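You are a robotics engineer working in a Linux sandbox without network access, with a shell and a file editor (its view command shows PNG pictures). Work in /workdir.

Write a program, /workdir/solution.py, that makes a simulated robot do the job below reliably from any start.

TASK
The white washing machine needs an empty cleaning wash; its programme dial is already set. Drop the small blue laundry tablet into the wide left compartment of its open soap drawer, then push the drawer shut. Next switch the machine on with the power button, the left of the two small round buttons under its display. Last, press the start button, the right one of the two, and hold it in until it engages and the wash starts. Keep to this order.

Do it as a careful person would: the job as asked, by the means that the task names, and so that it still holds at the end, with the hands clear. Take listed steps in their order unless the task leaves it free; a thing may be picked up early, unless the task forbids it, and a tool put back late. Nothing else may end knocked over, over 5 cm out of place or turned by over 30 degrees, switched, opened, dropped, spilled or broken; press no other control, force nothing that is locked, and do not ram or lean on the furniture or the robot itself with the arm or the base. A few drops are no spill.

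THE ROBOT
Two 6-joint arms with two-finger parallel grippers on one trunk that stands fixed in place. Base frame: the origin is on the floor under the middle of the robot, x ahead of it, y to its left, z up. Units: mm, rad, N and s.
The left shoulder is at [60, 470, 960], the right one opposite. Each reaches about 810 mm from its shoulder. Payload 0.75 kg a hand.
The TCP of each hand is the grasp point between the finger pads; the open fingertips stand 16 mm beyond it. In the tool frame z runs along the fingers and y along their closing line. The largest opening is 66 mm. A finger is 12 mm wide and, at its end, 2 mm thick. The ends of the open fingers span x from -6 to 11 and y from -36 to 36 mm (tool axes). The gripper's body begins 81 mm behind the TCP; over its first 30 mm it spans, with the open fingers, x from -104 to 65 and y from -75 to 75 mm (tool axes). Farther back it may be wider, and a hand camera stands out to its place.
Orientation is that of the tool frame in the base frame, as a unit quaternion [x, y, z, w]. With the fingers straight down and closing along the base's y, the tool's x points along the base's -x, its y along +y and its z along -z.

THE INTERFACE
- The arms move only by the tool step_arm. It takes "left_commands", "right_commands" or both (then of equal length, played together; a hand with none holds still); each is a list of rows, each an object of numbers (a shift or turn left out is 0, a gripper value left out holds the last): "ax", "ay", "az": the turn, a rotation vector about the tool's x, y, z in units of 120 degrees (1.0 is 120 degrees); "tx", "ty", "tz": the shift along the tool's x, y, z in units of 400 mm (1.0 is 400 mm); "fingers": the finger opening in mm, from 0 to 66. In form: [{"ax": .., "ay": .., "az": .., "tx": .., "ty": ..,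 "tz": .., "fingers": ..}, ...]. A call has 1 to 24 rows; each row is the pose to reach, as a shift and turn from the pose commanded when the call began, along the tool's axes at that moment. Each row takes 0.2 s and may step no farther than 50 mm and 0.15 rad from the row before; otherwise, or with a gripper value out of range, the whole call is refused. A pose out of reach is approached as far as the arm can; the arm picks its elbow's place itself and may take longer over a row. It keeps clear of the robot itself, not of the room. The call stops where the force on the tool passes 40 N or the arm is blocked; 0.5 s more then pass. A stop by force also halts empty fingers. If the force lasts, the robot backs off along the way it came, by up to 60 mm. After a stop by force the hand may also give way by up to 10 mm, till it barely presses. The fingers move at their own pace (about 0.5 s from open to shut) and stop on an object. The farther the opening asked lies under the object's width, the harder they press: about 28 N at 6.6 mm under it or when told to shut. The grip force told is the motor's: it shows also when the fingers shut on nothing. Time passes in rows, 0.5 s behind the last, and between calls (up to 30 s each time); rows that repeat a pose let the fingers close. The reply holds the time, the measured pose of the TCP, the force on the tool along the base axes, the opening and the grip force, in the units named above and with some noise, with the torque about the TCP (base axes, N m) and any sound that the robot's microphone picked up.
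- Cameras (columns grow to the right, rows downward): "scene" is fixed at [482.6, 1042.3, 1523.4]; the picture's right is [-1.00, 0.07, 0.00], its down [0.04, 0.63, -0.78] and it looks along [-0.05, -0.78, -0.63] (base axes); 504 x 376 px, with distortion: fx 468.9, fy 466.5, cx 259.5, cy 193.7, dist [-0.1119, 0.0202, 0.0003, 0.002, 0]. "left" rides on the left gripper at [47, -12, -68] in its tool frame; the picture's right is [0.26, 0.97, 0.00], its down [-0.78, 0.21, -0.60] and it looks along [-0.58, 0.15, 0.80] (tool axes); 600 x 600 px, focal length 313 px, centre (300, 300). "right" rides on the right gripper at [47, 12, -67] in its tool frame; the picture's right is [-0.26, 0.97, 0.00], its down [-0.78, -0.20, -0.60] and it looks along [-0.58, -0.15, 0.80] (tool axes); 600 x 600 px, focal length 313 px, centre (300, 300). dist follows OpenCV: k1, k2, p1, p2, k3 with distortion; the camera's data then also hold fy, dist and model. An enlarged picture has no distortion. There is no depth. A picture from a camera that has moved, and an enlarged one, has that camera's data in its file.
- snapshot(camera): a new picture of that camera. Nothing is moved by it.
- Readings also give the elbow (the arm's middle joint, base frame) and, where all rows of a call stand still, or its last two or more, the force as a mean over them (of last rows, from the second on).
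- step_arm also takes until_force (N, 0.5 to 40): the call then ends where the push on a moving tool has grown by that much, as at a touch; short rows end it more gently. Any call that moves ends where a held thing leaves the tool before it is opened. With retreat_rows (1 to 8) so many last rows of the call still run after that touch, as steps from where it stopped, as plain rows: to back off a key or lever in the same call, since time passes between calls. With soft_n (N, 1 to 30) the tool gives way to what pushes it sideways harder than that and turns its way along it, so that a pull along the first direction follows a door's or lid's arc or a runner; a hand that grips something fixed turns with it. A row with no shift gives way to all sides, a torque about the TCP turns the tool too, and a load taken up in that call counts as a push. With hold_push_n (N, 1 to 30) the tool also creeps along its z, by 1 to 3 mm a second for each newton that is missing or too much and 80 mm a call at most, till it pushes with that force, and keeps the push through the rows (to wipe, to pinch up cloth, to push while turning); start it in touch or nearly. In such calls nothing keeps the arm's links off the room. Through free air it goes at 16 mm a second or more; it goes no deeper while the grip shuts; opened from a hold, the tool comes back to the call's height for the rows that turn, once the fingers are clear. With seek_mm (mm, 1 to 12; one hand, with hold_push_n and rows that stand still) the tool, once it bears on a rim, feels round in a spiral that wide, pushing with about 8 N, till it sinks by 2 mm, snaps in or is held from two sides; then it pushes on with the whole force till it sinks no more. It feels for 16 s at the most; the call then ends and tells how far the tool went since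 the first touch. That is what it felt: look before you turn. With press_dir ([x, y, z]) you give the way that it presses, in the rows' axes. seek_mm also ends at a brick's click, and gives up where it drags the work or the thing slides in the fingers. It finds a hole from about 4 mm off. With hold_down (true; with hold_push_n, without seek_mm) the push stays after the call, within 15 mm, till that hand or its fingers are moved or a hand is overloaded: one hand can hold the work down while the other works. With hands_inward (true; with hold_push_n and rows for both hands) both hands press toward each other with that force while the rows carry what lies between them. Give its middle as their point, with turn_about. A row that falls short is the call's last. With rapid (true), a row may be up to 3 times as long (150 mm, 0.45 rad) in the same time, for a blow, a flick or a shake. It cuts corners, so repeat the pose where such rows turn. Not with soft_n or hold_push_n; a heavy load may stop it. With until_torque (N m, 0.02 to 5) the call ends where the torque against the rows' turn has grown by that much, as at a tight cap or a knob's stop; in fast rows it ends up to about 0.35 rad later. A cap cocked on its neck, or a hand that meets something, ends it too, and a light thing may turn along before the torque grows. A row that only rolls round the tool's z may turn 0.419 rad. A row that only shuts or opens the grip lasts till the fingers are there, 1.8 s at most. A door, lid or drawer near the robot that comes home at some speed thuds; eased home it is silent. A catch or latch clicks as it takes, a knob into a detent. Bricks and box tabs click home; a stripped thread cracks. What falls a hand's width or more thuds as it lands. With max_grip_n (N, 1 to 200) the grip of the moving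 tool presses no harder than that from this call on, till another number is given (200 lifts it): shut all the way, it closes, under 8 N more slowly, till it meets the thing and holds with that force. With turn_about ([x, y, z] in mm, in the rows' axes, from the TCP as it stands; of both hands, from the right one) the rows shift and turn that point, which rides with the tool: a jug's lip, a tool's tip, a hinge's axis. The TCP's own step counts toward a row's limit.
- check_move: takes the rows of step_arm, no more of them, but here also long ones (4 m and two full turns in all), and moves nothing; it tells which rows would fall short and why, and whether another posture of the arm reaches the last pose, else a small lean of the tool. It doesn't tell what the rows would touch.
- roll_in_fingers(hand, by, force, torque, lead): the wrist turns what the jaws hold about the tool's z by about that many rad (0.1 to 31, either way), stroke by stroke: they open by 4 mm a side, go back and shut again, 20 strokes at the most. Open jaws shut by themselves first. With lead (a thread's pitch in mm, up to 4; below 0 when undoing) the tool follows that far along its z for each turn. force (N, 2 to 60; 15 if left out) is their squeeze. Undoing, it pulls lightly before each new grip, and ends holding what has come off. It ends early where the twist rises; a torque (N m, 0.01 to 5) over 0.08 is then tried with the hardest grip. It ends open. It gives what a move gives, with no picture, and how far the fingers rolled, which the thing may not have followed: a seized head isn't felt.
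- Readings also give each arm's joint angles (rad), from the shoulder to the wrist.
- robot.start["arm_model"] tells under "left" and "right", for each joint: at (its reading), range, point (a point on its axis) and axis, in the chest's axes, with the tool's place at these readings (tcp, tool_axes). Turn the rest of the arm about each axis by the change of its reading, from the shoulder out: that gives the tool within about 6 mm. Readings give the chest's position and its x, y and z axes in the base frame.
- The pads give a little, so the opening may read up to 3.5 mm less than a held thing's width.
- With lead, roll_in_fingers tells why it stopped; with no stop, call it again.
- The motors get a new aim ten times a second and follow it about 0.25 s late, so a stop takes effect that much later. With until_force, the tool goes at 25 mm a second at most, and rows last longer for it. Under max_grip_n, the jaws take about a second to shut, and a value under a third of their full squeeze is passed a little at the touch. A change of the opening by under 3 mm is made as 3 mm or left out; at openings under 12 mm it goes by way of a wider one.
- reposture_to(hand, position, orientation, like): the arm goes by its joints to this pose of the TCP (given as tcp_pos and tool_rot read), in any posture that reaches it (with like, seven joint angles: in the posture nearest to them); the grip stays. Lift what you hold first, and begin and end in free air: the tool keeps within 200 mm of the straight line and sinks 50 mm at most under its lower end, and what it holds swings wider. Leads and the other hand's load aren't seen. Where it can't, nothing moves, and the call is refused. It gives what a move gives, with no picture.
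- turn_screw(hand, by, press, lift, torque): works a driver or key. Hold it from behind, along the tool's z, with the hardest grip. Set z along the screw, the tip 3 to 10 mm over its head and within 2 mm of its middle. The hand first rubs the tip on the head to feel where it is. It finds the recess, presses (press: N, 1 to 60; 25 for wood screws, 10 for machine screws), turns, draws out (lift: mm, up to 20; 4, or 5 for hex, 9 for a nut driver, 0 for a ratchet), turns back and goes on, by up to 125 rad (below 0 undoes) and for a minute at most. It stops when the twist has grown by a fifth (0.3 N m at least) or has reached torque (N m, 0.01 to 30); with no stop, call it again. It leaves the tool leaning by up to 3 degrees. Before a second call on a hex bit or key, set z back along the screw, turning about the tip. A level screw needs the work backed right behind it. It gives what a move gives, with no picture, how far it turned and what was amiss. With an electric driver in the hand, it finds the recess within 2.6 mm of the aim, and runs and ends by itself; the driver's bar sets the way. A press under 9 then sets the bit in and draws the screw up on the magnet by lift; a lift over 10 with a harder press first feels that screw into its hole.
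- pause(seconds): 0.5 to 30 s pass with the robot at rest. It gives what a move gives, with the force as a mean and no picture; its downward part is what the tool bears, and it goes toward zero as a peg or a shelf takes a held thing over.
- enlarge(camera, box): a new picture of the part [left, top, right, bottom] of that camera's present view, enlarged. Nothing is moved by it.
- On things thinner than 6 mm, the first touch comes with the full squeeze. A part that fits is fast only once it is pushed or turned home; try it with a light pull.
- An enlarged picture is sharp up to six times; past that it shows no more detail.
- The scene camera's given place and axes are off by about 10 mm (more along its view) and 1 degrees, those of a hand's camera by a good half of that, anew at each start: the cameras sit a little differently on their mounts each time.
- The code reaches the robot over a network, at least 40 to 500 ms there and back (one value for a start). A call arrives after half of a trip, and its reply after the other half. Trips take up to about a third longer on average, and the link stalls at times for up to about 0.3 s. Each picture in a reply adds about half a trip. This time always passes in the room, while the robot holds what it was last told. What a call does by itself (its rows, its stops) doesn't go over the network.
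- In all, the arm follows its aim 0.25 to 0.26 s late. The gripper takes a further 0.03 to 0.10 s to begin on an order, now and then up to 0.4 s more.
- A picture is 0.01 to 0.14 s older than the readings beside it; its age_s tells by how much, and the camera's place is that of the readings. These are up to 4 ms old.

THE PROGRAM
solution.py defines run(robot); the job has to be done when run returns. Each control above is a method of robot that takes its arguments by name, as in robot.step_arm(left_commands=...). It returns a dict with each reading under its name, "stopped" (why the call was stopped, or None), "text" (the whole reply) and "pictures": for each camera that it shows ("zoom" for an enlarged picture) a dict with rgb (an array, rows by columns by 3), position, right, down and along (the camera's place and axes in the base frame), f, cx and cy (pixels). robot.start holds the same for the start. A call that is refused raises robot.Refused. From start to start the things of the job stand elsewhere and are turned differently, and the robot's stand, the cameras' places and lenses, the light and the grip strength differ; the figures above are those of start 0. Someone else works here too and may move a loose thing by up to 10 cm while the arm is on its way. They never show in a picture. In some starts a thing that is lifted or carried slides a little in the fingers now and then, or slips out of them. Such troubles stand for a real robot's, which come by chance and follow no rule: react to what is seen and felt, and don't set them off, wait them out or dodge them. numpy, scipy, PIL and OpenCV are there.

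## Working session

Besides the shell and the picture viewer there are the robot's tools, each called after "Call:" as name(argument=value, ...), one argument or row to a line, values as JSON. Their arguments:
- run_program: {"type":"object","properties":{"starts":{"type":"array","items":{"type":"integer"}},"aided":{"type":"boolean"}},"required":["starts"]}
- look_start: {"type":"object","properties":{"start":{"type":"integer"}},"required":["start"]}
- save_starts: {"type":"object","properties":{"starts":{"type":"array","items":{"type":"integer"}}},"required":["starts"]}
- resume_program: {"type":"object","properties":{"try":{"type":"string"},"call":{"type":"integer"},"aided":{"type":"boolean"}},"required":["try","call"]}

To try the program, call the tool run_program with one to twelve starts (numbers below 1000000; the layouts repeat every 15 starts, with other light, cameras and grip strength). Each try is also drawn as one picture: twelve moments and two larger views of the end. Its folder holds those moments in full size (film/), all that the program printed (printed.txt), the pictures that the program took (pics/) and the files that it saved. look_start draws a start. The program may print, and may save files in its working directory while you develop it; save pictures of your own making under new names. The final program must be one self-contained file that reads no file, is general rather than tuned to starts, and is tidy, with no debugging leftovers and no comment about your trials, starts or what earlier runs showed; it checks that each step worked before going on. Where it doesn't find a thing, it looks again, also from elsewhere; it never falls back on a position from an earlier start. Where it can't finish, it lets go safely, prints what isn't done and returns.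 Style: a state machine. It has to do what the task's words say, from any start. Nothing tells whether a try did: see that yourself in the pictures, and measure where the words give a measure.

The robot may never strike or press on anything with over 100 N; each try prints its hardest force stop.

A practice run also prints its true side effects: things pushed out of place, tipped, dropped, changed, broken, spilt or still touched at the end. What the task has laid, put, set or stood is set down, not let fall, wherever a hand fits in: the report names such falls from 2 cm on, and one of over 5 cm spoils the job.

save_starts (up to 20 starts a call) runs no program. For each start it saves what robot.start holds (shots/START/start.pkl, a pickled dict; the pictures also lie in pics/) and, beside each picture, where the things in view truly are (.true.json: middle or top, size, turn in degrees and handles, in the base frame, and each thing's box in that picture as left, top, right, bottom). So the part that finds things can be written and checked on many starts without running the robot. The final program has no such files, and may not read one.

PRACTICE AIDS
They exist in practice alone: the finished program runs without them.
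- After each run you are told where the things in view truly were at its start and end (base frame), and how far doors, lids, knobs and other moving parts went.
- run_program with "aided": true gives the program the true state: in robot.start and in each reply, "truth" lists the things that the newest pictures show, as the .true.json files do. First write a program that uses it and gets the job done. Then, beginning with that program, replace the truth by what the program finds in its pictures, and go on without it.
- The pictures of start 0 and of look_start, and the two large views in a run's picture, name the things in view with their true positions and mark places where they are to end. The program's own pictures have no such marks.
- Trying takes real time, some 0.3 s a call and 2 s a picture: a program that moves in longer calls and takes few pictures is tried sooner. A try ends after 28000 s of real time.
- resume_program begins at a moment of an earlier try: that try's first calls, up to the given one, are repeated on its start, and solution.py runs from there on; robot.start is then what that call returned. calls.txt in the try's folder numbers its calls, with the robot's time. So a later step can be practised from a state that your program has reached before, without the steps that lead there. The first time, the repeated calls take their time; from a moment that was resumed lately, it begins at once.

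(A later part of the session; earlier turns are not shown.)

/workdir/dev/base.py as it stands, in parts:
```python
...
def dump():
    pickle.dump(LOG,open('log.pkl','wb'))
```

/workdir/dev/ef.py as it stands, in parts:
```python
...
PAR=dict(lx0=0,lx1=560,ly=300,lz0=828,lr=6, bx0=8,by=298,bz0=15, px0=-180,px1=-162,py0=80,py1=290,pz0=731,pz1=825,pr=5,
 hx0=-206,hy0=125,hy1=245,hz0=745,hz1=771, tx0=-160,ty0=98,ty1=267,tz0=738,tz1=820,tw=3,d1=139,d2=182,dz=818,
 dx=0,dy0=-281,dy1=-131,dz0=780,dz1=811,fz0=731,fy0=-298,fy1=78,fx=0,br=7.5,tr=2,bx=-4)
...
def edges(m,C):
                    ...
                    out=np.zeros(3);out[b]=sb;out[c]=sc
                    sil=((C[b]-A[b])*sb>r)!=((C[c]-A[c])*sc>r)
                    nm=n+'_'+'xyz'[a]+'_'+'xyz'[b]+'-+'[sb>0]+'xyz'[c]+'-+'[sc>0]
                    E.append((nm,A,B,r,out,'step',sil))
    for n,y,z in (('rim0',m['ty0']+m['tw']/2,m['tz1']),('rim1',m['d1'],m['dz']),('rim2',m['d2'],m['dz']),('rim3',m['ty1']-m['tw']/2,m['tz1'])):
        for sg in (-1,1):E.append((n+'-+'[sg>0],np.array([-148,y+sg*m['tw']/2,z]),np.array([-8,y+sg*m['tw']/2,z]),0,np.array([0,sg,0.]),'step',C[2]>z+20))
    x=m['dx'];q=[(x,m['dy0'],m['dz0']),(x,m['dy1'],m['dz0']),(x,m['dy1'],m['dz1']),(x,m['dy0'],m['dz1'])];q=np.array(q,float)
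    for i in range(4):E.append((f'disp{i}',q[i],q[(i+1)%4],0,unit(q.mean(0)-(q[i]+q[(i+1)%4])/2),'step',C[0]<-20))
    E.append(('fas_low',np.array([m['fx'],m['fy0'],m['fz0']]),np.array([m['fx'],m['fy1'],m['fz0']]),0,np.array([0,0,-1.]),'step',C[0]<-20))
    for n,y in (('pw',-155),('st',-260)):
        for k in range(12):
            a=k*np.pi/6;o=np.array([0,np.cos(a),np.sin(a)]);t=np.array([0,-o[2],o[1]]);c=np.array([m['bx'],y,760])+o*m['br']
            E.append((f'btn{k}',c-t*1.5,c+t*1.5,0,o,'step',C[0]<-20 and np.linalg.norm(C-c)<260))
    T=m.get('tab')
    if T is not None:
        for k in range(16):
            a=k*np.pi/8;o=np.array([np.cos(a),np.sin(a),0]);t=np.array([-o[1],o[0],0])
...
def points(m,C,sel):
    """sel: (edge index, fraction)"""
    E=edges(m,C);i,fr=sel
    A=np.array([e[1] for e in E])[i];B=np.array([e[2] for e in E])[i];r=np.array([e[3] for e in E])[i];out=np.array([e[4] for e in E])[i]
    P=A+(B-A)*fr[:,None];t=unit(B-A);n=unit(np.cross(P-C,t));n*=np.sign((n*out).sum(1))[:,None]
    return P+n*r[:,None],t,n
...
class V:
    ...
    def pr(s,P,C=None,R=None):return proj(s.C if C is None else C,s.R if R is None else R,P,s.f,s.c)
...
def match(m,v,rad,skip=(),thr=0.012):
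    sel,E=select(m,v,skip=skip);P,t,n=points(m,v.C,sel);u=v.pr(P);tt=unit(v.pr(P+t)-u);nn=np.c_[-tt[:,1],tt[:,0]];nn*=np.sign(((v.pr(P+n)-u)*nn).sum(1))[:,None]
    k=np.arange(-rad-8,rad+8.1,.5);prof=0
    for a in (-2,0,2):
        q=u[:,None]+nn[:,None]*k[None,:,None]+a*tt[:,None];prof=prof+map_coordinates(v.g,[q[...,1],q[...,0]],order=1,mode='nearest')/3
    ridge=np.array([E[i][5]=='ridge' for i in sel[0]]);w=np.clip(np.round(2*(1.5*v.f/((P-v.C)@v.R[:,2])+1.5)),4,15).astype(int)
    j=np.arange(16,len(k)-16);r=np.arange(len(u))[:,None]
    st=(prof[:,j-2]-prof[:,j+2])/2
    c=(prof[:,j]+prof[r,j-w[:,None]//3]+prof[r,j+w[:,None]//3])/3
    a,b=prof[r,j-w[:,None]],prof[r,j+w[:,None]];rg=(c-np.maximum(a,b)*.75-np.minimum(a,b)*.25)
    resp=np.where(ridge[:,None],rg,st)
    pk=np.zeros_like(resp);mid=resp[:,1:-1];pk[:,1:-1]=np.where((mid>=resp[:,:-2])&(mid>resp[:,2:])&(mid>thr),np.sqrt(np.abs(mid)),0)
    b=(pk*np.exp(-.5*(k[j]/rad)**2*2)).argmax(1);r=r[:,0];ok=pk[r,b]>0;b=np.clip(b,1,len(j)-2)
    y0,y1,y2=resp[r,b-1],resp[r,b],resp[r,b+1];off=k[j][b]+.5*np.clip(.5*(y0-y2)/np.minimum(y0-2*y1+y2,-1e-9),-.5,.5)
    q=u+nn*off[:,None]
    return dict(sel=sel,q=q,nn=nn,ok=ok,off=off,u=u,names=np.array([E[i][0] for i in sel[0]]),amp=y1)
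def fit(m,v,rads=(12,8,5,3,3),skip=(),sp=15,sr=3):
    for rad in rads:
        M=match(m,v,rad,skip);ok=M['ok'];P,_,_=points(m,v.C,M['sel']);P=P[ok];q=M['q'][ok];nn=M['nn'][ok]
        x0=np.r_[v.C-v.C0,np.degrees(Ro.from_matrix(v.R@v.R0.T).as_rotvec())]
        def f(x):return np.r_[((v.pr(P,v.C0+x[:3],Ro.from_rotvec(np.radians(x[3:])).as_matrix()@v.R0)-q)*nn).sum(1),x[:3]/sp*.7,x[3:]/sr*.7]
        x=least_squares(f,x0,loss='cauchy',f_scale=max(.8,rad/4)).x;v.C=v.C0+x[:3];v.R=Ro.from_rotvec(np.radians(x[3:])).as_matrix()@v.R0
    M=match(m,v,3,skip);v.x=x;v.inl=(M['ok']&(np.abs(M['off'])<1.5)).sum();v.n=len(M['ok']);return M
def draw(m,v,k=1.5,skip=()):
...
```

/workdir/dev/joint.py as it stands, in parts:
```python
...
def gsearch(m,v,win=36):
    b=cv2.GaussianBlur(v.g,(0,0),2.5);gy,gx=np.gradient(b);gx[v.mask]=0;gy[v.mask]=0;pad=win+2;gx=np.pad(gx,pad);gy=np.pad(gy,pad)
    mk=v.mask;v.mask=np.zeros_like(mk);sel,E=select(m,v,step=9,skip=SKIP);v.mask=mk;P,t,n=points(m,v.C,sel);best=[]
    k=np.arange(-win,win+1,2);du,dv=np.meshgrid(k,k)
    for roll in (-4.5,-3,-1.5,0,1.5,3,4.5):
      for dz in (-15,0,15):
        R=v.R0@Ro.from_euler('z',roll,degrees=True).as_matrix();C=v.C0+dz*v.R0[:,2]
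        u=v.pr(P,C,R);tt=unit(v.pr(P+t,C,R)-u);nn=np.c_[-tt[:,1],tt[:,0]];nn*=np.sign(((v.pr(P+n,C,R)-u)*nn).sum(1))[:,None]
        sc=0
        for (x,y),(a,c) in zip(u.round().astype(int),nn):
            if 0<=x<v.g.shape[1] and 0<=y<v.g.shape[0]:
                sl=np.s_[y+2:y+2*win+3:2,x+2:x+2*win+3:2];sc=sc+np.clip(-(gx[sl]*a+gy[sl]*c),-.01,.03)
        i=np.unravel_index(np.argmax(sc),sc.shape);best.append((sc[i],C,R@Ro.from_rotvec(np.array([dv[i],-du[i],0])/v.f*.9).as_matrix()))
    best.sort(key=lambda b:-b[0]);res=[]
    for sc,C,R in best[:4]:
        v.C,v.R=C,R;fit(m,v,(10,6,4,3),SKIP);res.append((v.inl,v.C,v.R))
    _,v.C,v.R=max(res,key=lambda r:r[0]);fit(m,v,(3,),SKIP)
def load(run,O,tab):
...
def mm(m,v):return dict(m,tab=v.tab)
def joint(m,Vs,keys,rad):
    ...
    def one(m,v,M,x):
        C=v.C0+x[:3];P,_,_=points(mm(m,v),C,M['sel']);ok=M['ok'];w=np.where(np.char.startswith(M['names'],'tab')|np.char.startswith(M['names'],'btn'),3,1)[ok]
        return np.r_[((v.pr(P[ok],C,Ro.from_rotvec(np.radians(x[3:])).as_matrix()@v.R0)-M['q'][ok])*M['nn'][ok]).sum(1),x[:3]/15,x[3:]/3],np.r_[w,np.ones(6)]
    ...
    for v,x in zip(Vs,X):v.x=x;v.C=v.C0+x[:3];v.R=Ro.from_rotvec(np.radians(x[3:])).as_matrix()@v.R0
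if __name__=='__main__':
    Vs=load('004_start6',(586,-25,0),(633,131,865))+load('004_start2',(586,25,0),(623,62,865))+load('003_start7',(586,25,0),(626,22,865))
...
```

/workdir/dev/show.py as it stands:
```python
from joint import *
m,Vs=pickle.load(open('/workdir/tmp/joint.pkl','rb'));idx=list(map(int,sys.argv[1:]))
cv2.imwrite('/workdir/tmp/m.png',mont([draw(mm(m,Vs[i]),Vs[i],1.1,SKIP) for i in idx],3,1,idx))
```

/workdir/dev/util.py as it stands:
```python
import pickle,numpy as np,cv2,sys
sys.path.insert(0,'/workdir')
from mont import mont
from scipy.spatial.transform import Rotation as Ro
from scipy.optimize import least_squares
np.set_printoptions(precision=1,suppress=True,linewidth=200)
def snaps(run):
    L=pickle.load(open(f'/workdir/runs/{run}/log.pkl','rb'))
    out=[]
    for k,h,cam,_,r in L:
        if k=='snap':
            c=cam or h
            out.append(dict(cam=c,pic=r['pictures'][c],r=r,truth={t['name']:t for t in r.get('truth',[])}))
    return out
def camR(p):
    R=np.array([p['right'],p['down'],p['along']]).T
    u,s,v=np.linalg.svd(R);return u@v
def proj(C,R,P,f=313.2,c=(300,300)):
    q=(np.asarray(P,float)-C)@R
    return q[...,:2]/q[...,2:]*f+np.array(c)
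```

View /workdir/tmp/m.png

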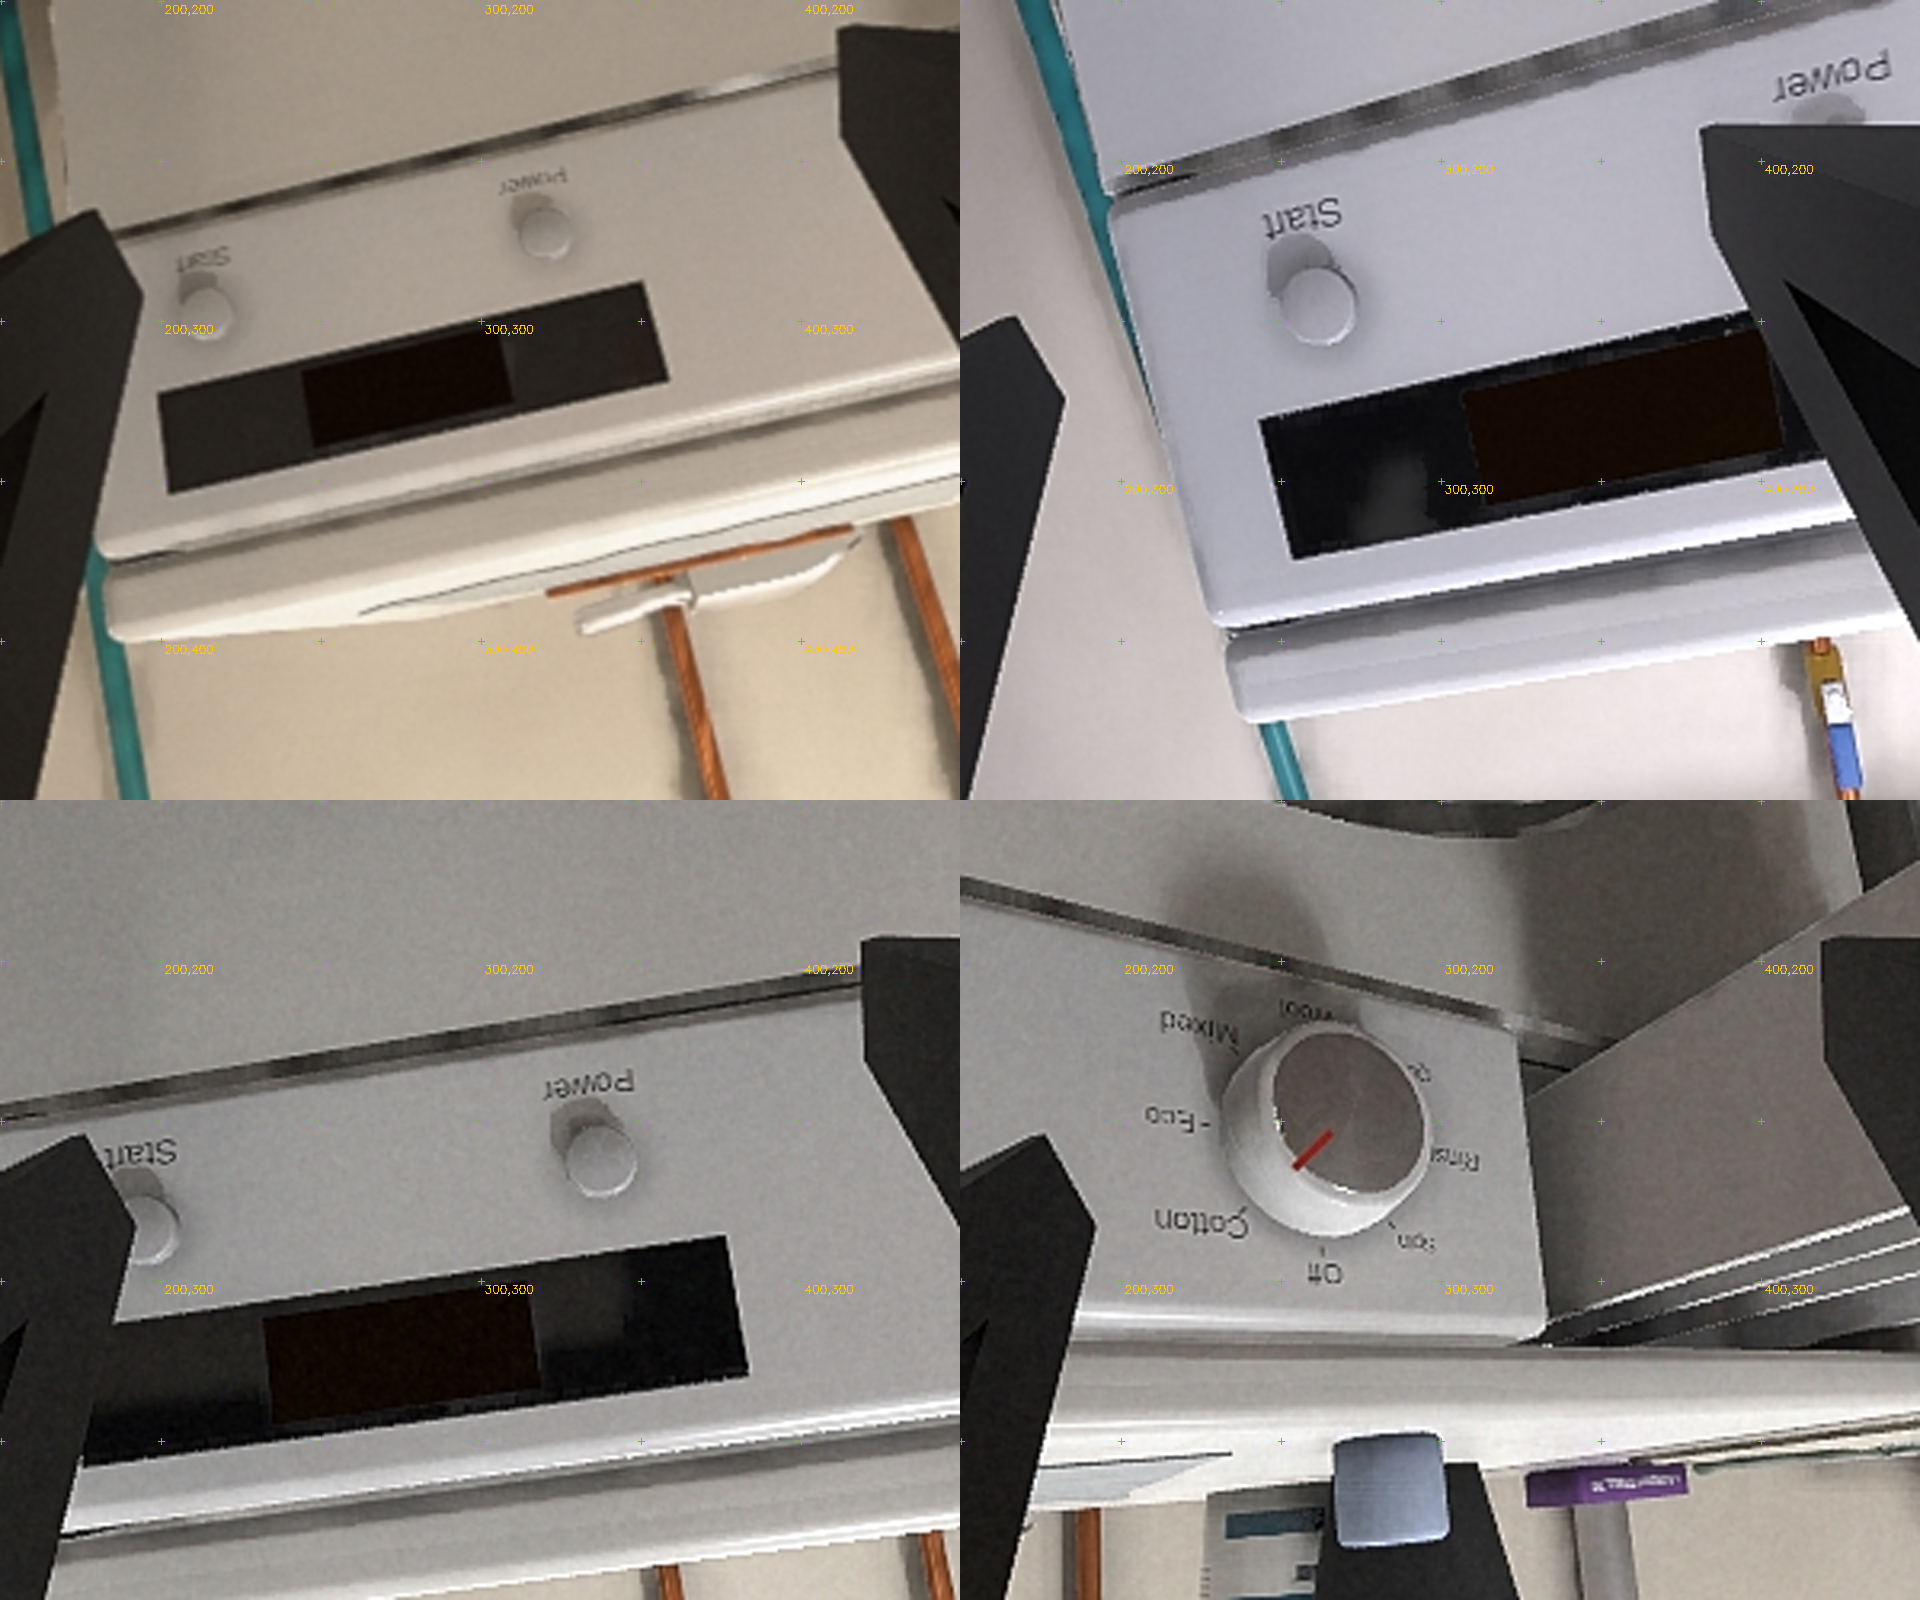

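```bash
cd /workdir/dev; python3 - <<'E'
s=open('ef.py').read()
s=s.replace("np.array([m['fx'],m['fy1'],m['fz0']]),0,np.array([0,0,-1.])","np.array([m['fx'],m['fy1'],m['fz0']]),0,np.array([0,0,1.])").replace("fz0=731","fz0=725")
s=s.replace("""        def f(x):return np.r_[((v.pr(P,v.C0+x[:3],Ro.from_rotvec(np.radians(x[3:])).as_matrix()@v.R0)-q)*nn).sum(1),x[:3]/sp*.7,x[3:]/sr*.7]
        x=least_squares(f,x0,loss='cauchy',f_scale=max(.8,rad/4)).x;""","""        def f(x):return np.r_[((v.pr(P,v.C0+x[:3],Ro.from_rotvec(np.radians(x[3:])).as_matrix()@v.R0)-q)*nn).sum(1),x[:3]/sp,x[3:]/sr]
        x=x0;W=wts(M['names'])[ok]
        for it in range(6):
            r=f(x);J=np.array([(f(x+e*.01)-r)/.01 for e in np.eye(6)]).T;w=np.r_[W/(1+(r[:-6]/max(.8,rad/3))**2),np.ones(6)];x=x-np.linalg.solve(J.T*w@J,J.T*w@r)
        """)
s=s.replace("v.inl=(M['ok']&(np.abs(M['off'])<1.5)).sum();v.n=len(M['ok'])","W=wts(M['names']);v.inl=round((W*(M['ok']&(np.abs(M['off'])<1.5))).sum());v.n=round(W.sum())")
s=s.replace("def fit(","""def wts(names):
    W=dict(disp1=8,disp3=8,disp0=2,disp2=2,btn=2,tab=2,rim=.5,handle=2,panel=1.5)
    return np.array([next((w for k,w in W.items() if n.startswith(k)),1.) for n in names])
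def fit(""")
s=s.replace("&(mid>thr)","&(mid>np.array([.2 if E[i][0].startswith('disp') else thr for i in sel[0]])[:,None])")
open('ef.py','w').write(s)
s=open('joint.py').read()
s=s.replace("P,t,n=points(m,v.C,sel);best=[]","P,t,n=points(m,v.C,sel);best=[];NM=[E[i][0] for i in sel[0]];W=wts(NM);CAP=[.15 if a.startswith('disp') else .03 for a in NM];Cs,Rs=v.C,v.R")
s=s.replace("R=v.R0@Ro.from_euler('z',roll,degrees=True).as_matrix();C=v.C0+dz*v.R0[:,2]","R=Rs@Ro.from_euler('z',roll*win/36,degrees=True).as_matrix();C=Cs+dz*Rs[:,2]*win/36")
s=s.replace("for (x,y),(a,c) in zip(u.round().astype(int),nn):","for (x,y),(a,c),w,cap in zip(u.round().astype(int),nn,W,CAP):").replace("sc=sc+np.clip(-(gx[sl]*a+gy[sl]*c),-.01,.03)","sc=sc+w*np.clip(-(gx[sl]*a+gy[sl]*c)/cap,-.3,1)")
s=s.replace("w=np.where(np.char.startswith(M['names'],'tab')|np.char.startswith(M['names'],'btn'),3,1)[ok]","w=wts(M['names'])[ok]")
i=s.index("if __name__")
s=s[:i]+'''def seq(m,Vs):
    prev=None
    for v in Vs:
        v.C=v.C0.copy();v.R=v.R0.copy();win=44
        if prev is not None and prev.run==v.run and prev.h==v.h:
            dR=Ro.from_rotvec(np.radians(prev.x[3:])).as_matrix();t0=np.array(prev.last[v.h+'_tcp_pos'])-v.O;t1=np.array(v.last[v.h+'_tcp_pos'])-v.O
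            dp=prev.C+dR@(t0-prev.C0)-t0;v.C=t1+dp+dR@(v.C0-t1);v.R=dR@v.R0;win=20
        gsearch(mm(m,v),v,win)
        if v.inl>.6*v.n:prev=v
if __name__=='__main__':
    Vs=load('004_start6',(586,-25,0),(633,131,865))+load('004_start2',(586,25,0),(623,62,865))+load('003_start7',(586,25,0),(626,22,865))
    m=dict(PAR,lx0=2,lz0=828,bx0=2,by=299,bz0=20,px0=-179,px1=-161,py0=80,py1=290,pz0=732,pz1=826,hx0=-205,hz1=770,ty0=97,tz1=818,d1=138.5,d2=181.5,dz=816,dx=0,fx=1,tr=3.5)
    keys=[k for k in m if k not in('tx0','tz0','hz0','fy0','fy1','tw','ty1','bx')]
    seq(m,Vs)
    for rnd in range(3):
        good=[v for v in Vs if v.inl>.4*v.n and np.abs(v.x[:3]).max()<30]
        for rad in (8,5,3):joint(m,good,keys,rad)
        print(len(good),{k:round(v,1) for k,v in m.items()},flush=True)
        seq(m,Vs)
    for i,v in enumerate(Vs):print(i,v.run,v.h,v.x,v.inl,v.n)
    pickle.dump((m,Vs),open('/workdir/tmp/joint.pkl','wb'))
'''
open('joint.py','w').write(s)
E
time python3 joint.py; python3 show.py 16 17 18 20 21 55 8 26 12
```

```text
58 {'lx0': 2.4, 'lx1': 541.2, 'ly': 293.2, 'lz0': 829.0, 'lr': 3.7, 'bx0': 0.5, 'by': 293.6, 'bz0': 36.4, 'px0': -178.7, 'px1': -159.2, 'py0': 78.7, 'py1': 288.8, 'pz0': 732.9, 'pz1': 826.0, 'pr': 4.4, 'hx0': -204.4, 'hy0': 124.7, 'hy1': 243.7, 'hz0': 745, 'hz1': 768.8, 'tx0': -160, 'ty0': 95.5, 'ty1': 267, 'tz0': 738, 'tz1': 817.3, 'tw': 3, 'd1': 137.2, 'd2': 180.6, 'dz': 815.2, 'dx': -0.9, 'dy0': -273.0, 'dy1': -128.1, 'dz0': 780.7, 'dz1': 811.1, 'fz0': 724.6, 'fy0': -298, 'fy1': 78, 'fx': 1.8, 'br': 8.0, 'tr': 3.5, 'bx': -4}
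57 {'lx0': 0.8, 'lx1': 539.7, 'ly': 291.6, 'lz0': 832.9, 'lr': 1.1, 'bx0': 2.4, 'by': 291.5, 'bz0': 42.6, 'px0': -176.9, 'px1': -157.5, 'py0': 79.8, 'py1': 288.6, 'pz0': 733.2, 'pz1': 825.6, 'pr': 4.5, 'hx0': -202.3, 'hy0': 125.6, 'hy1': 243.7, 'hz0': 745, 'hz1': 768.7, 'tx0': -160, 'ty0': 96.5, 'ty1': 267, 'tz0': 738, 'tz1': 816.8, 'tw': 3, 'd1': 138.1, 'd2': 181.2, 'dz': 815.1, 'dx': -1.6, 'dy0': -268.5, 'dy1': -123.9, 'dz0': 783.1, 'dz1': 813.1, 'fz0': 726.7, 'fy0': -298, 'fy1': 78, 'fx': 1.7, 'br': 9.6, 'tr': 3.9, 'bx': -4}
54 {'lx0': 0.6, 'lx1': 540.2, 'ly': 291.8, 'lz0': 833.0, 'lr': 2.1, 'bx0': 3.2, 'by': 291.2, 'bz0': 43.3, 'px0': -176.2, 'px1': -156.8, 'py0': 80.0, 'py1': 288.6, 'pz0': 733.4, 'pz1': 825.4, 'pr': 4.6, 'hx0': -201.6, 'hy0': 125.8, 'hy1': 243.7, 'hz0': 745, 'hz1': 768.6, 'tx0': -160, 'ty0': 96.6, 'ty1': 267, 'tz0': 738, 'tz1': 816.5, 'tw': 3, 'd1': 138.2, 'd2': 181.2, 'dz': 814.8, 'dx': -1.2, 'dy0': -268.0, 'dy1': -123.4, 'dz0': 783.2, 'dz1': 813.2, 'fz0': 726.8, 'fy0': -298, 'fy1': 78, 'fx': 2.1, 'br': 12.2, 'tr': 4.0, 'bx': -4}
0 004_start6 left [ 3.4 -8.  -6.7 -1.4 -2.1  3.3] 350 372
1 004_start6 left [ 2.8 -7.5 -6.4 -1.5 -1.9  3.3] 444 491
2 004_start6 left [ 2.4 -8.  -6.4 -1.2 -2.1  3.3] 442 537
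3 004_start6 left [ 1.9 -6.8 -5.1 -1.4 -2.1  3.3] 420 524
4 004_start6 left [ 0.7 -7.9 -5.9 -1.  -2.3  3.3] 296 374
5 004_start6 left [ 1.3 -7.2 -3.8 -1.2 -2.   3.3] 301 349
6 004_start6 left [ 1.2 -7.  -3.7 -1.2 -2.1  3.3] 290 314
7 004_start6 left [ 1.2 -6.2 -3.9 -1.4 -2.1  3.2] 236 264
8 004_start6 left [-1.9 -7.5 -4.7 -1.1 -1.8  3.2] 548 680
9 004_start6 left [ 3.  -5.1 -3.1 -0.6 -2.3  3.2] 212 249
10 004_start6 left [-0.3 -8.  -1.5 -0.9 -0.6  3.5] 351 458
11 004_start6 left [ 1.6 -8.4 -1.6 -2.4 -1.6  3. ] 254 335
12 004_start6 left [ 0.1 -7.4 -0.6 -3.3 -0.2  2.1] 508 552
13 004_start6 left [-4.6 -5.3 -0.4 -3.1  1.9  1.2] 388 471
14 004_start6 right [ 2.8 15.4 -9.4 -0.  -4.7  0.3] 474 494
15 004_start6 right [ 0.9 19.1 -2.1  1.2 -3.6  3. ] 446 465
16 004_start6 right [-6.6 22.   0.2  1.6 -1.1  4.9] 455 460
17 004_start6 right [-11.   24.3  -0.7   1.1   0.4   5. ] 374 402
18 004_start6 right [-13.1  25.   -1.5   0.8   0.3   5. ] 392 419
19 004_start6 right [  7.9  18.1 -10.3   0.3  -0.2   3.4] 120 144
20 004_start6 right [-15.8  24.2  -2.6  -0.6   1.9   4.7] 284 335
21 004_start6 right [-7.6 18.3 -0.8  1.3 -1.7  4.8] 366 452
22 004_start6 right [-5.2 16.6 -0.   1.2 -2.3  4. ] 383 468
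23 004_start2 left [ 7.8  1.9 -3.4  1.4  1.6 -0.1] 322 342
24 004_start2 left [ 7.4  3.4 -3.7  1.7  1.5 -0. ] 401 444
25 004_start2 left [ 6.4  3.  -3.1  1.3  1.7  0. ] 335 422
26 004_start2 left [ 5.4  2.4 -1.8  1.3  1.6 -0. ] 345 440
27 004_start2 left [ 4.7  0.9 -2.3  1.5  1.6 -0.1] 257 315
28 004_start2 left [ 4.9  1.8 -1.   1.3  1.7  0. ] 263 310
29 004_start2 left [ 4.6  1.4 -0.6  1.4  1.7 -0. ] 253 284
30 004_start2 left [ 4.9  1.4 -0.5  1.4  1.7 -0.1] 175 186
31 004_start2 left [ 4.5  0.1 -0.5  1.2  0.9 -0. ] 452 710
32 004_start2 left [ 4.2  2.5 -3.   1.   2.2 -0.1] 175 205
33 004_start2 left [ 4.4 -5.2 -0.7  0.1  1.2 -0.2] 341 496
34 004_start2 left [ 5.6 -0.8  1.7  2.   1.1  0.5] 246 341
35 004_start2 left [10.4  3.5 -0.   2.   0.3  0.8] 532 594
36 004_start2 left [14.8  1.8  1.3  0.7 -1.7  1.4] 396 478
37 004_start2 right [ 4.4  9.7 -6.8 -2.1 -3.   3.1] 472 498
38 004_start2 right [ 3.7 13.8 -1.2 -2.  -2.5  4.7] 479 494
39 004_start2 right [ 0.7 18.4  0.7 -2.2 -1.9  5. ] 451 456
40 004_start2 right [-2.2 20.6  1.9 -2.4 -1.4  5.1] 353 379
41 004_start2 right [-4.8 21.6  0.6 -2.6 -1.8  4.9] 400 433
42 004_start2 right [-2.1 23.4  0.5 -2.9 -1.5  4.3] 122 156
43 004_start2 right [-4.6 20.3  3.4 -2.5 -0.7  5.5] 315 373
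44 004_start2 right [-0.4 13.5 -0.4 -2.4 -3.3  5. ] 371 456
45 004_start2 right [-0.4 12.2 -0.6 -1.9 -3.8  4.5] 386 434
46 003_start7 left [12.5  5.7 -6.1  3.3  0.7 -0.2] 304 323
47 003_start7 left [ 9.7  2.3 -3.3  2.9  1.5 -0.4] 408 425
48 003_start7 left [ 8.3  3.6 -2.8  2.7  1.3 -0.7] 444 490
49 003_start7 left [ 8.1  1.2 -1.2  2.8  1.8 -0.5] 479 526
50 003_start7 left [ 7.5  2.1 -1.2  2.7  1.7 -0.1] 254 308
51 003_start7 left [ 8.2  3.2 -3.2  3.   1.5 -0.6] 299 402
52 003_start7 left [ 7.   1.4 -6.9  2.9  1.5 -0.6] 352 468
53 003_start7 right [ 6.6  5.   5.4  1.4  3.2 -1.2] 449 467
54 003_start7 right [12.   2.3  3.4 -0.   0.5 -4.3] 341 362
55 003_start7 right [12.2  2.3  2.8  0.2 -1.6 -5.1] 310 358
56 003_start7 right [11.1 -2.1 -1.1  0.4 -2.6 -4.2] 188 221
57 003_start7 right [ 6.8  4.3 -0.9 -0.3 -3.2 -8.9] 134 182
real	4m2.728s
user	4m2.122s
sys	0m0.456s
```

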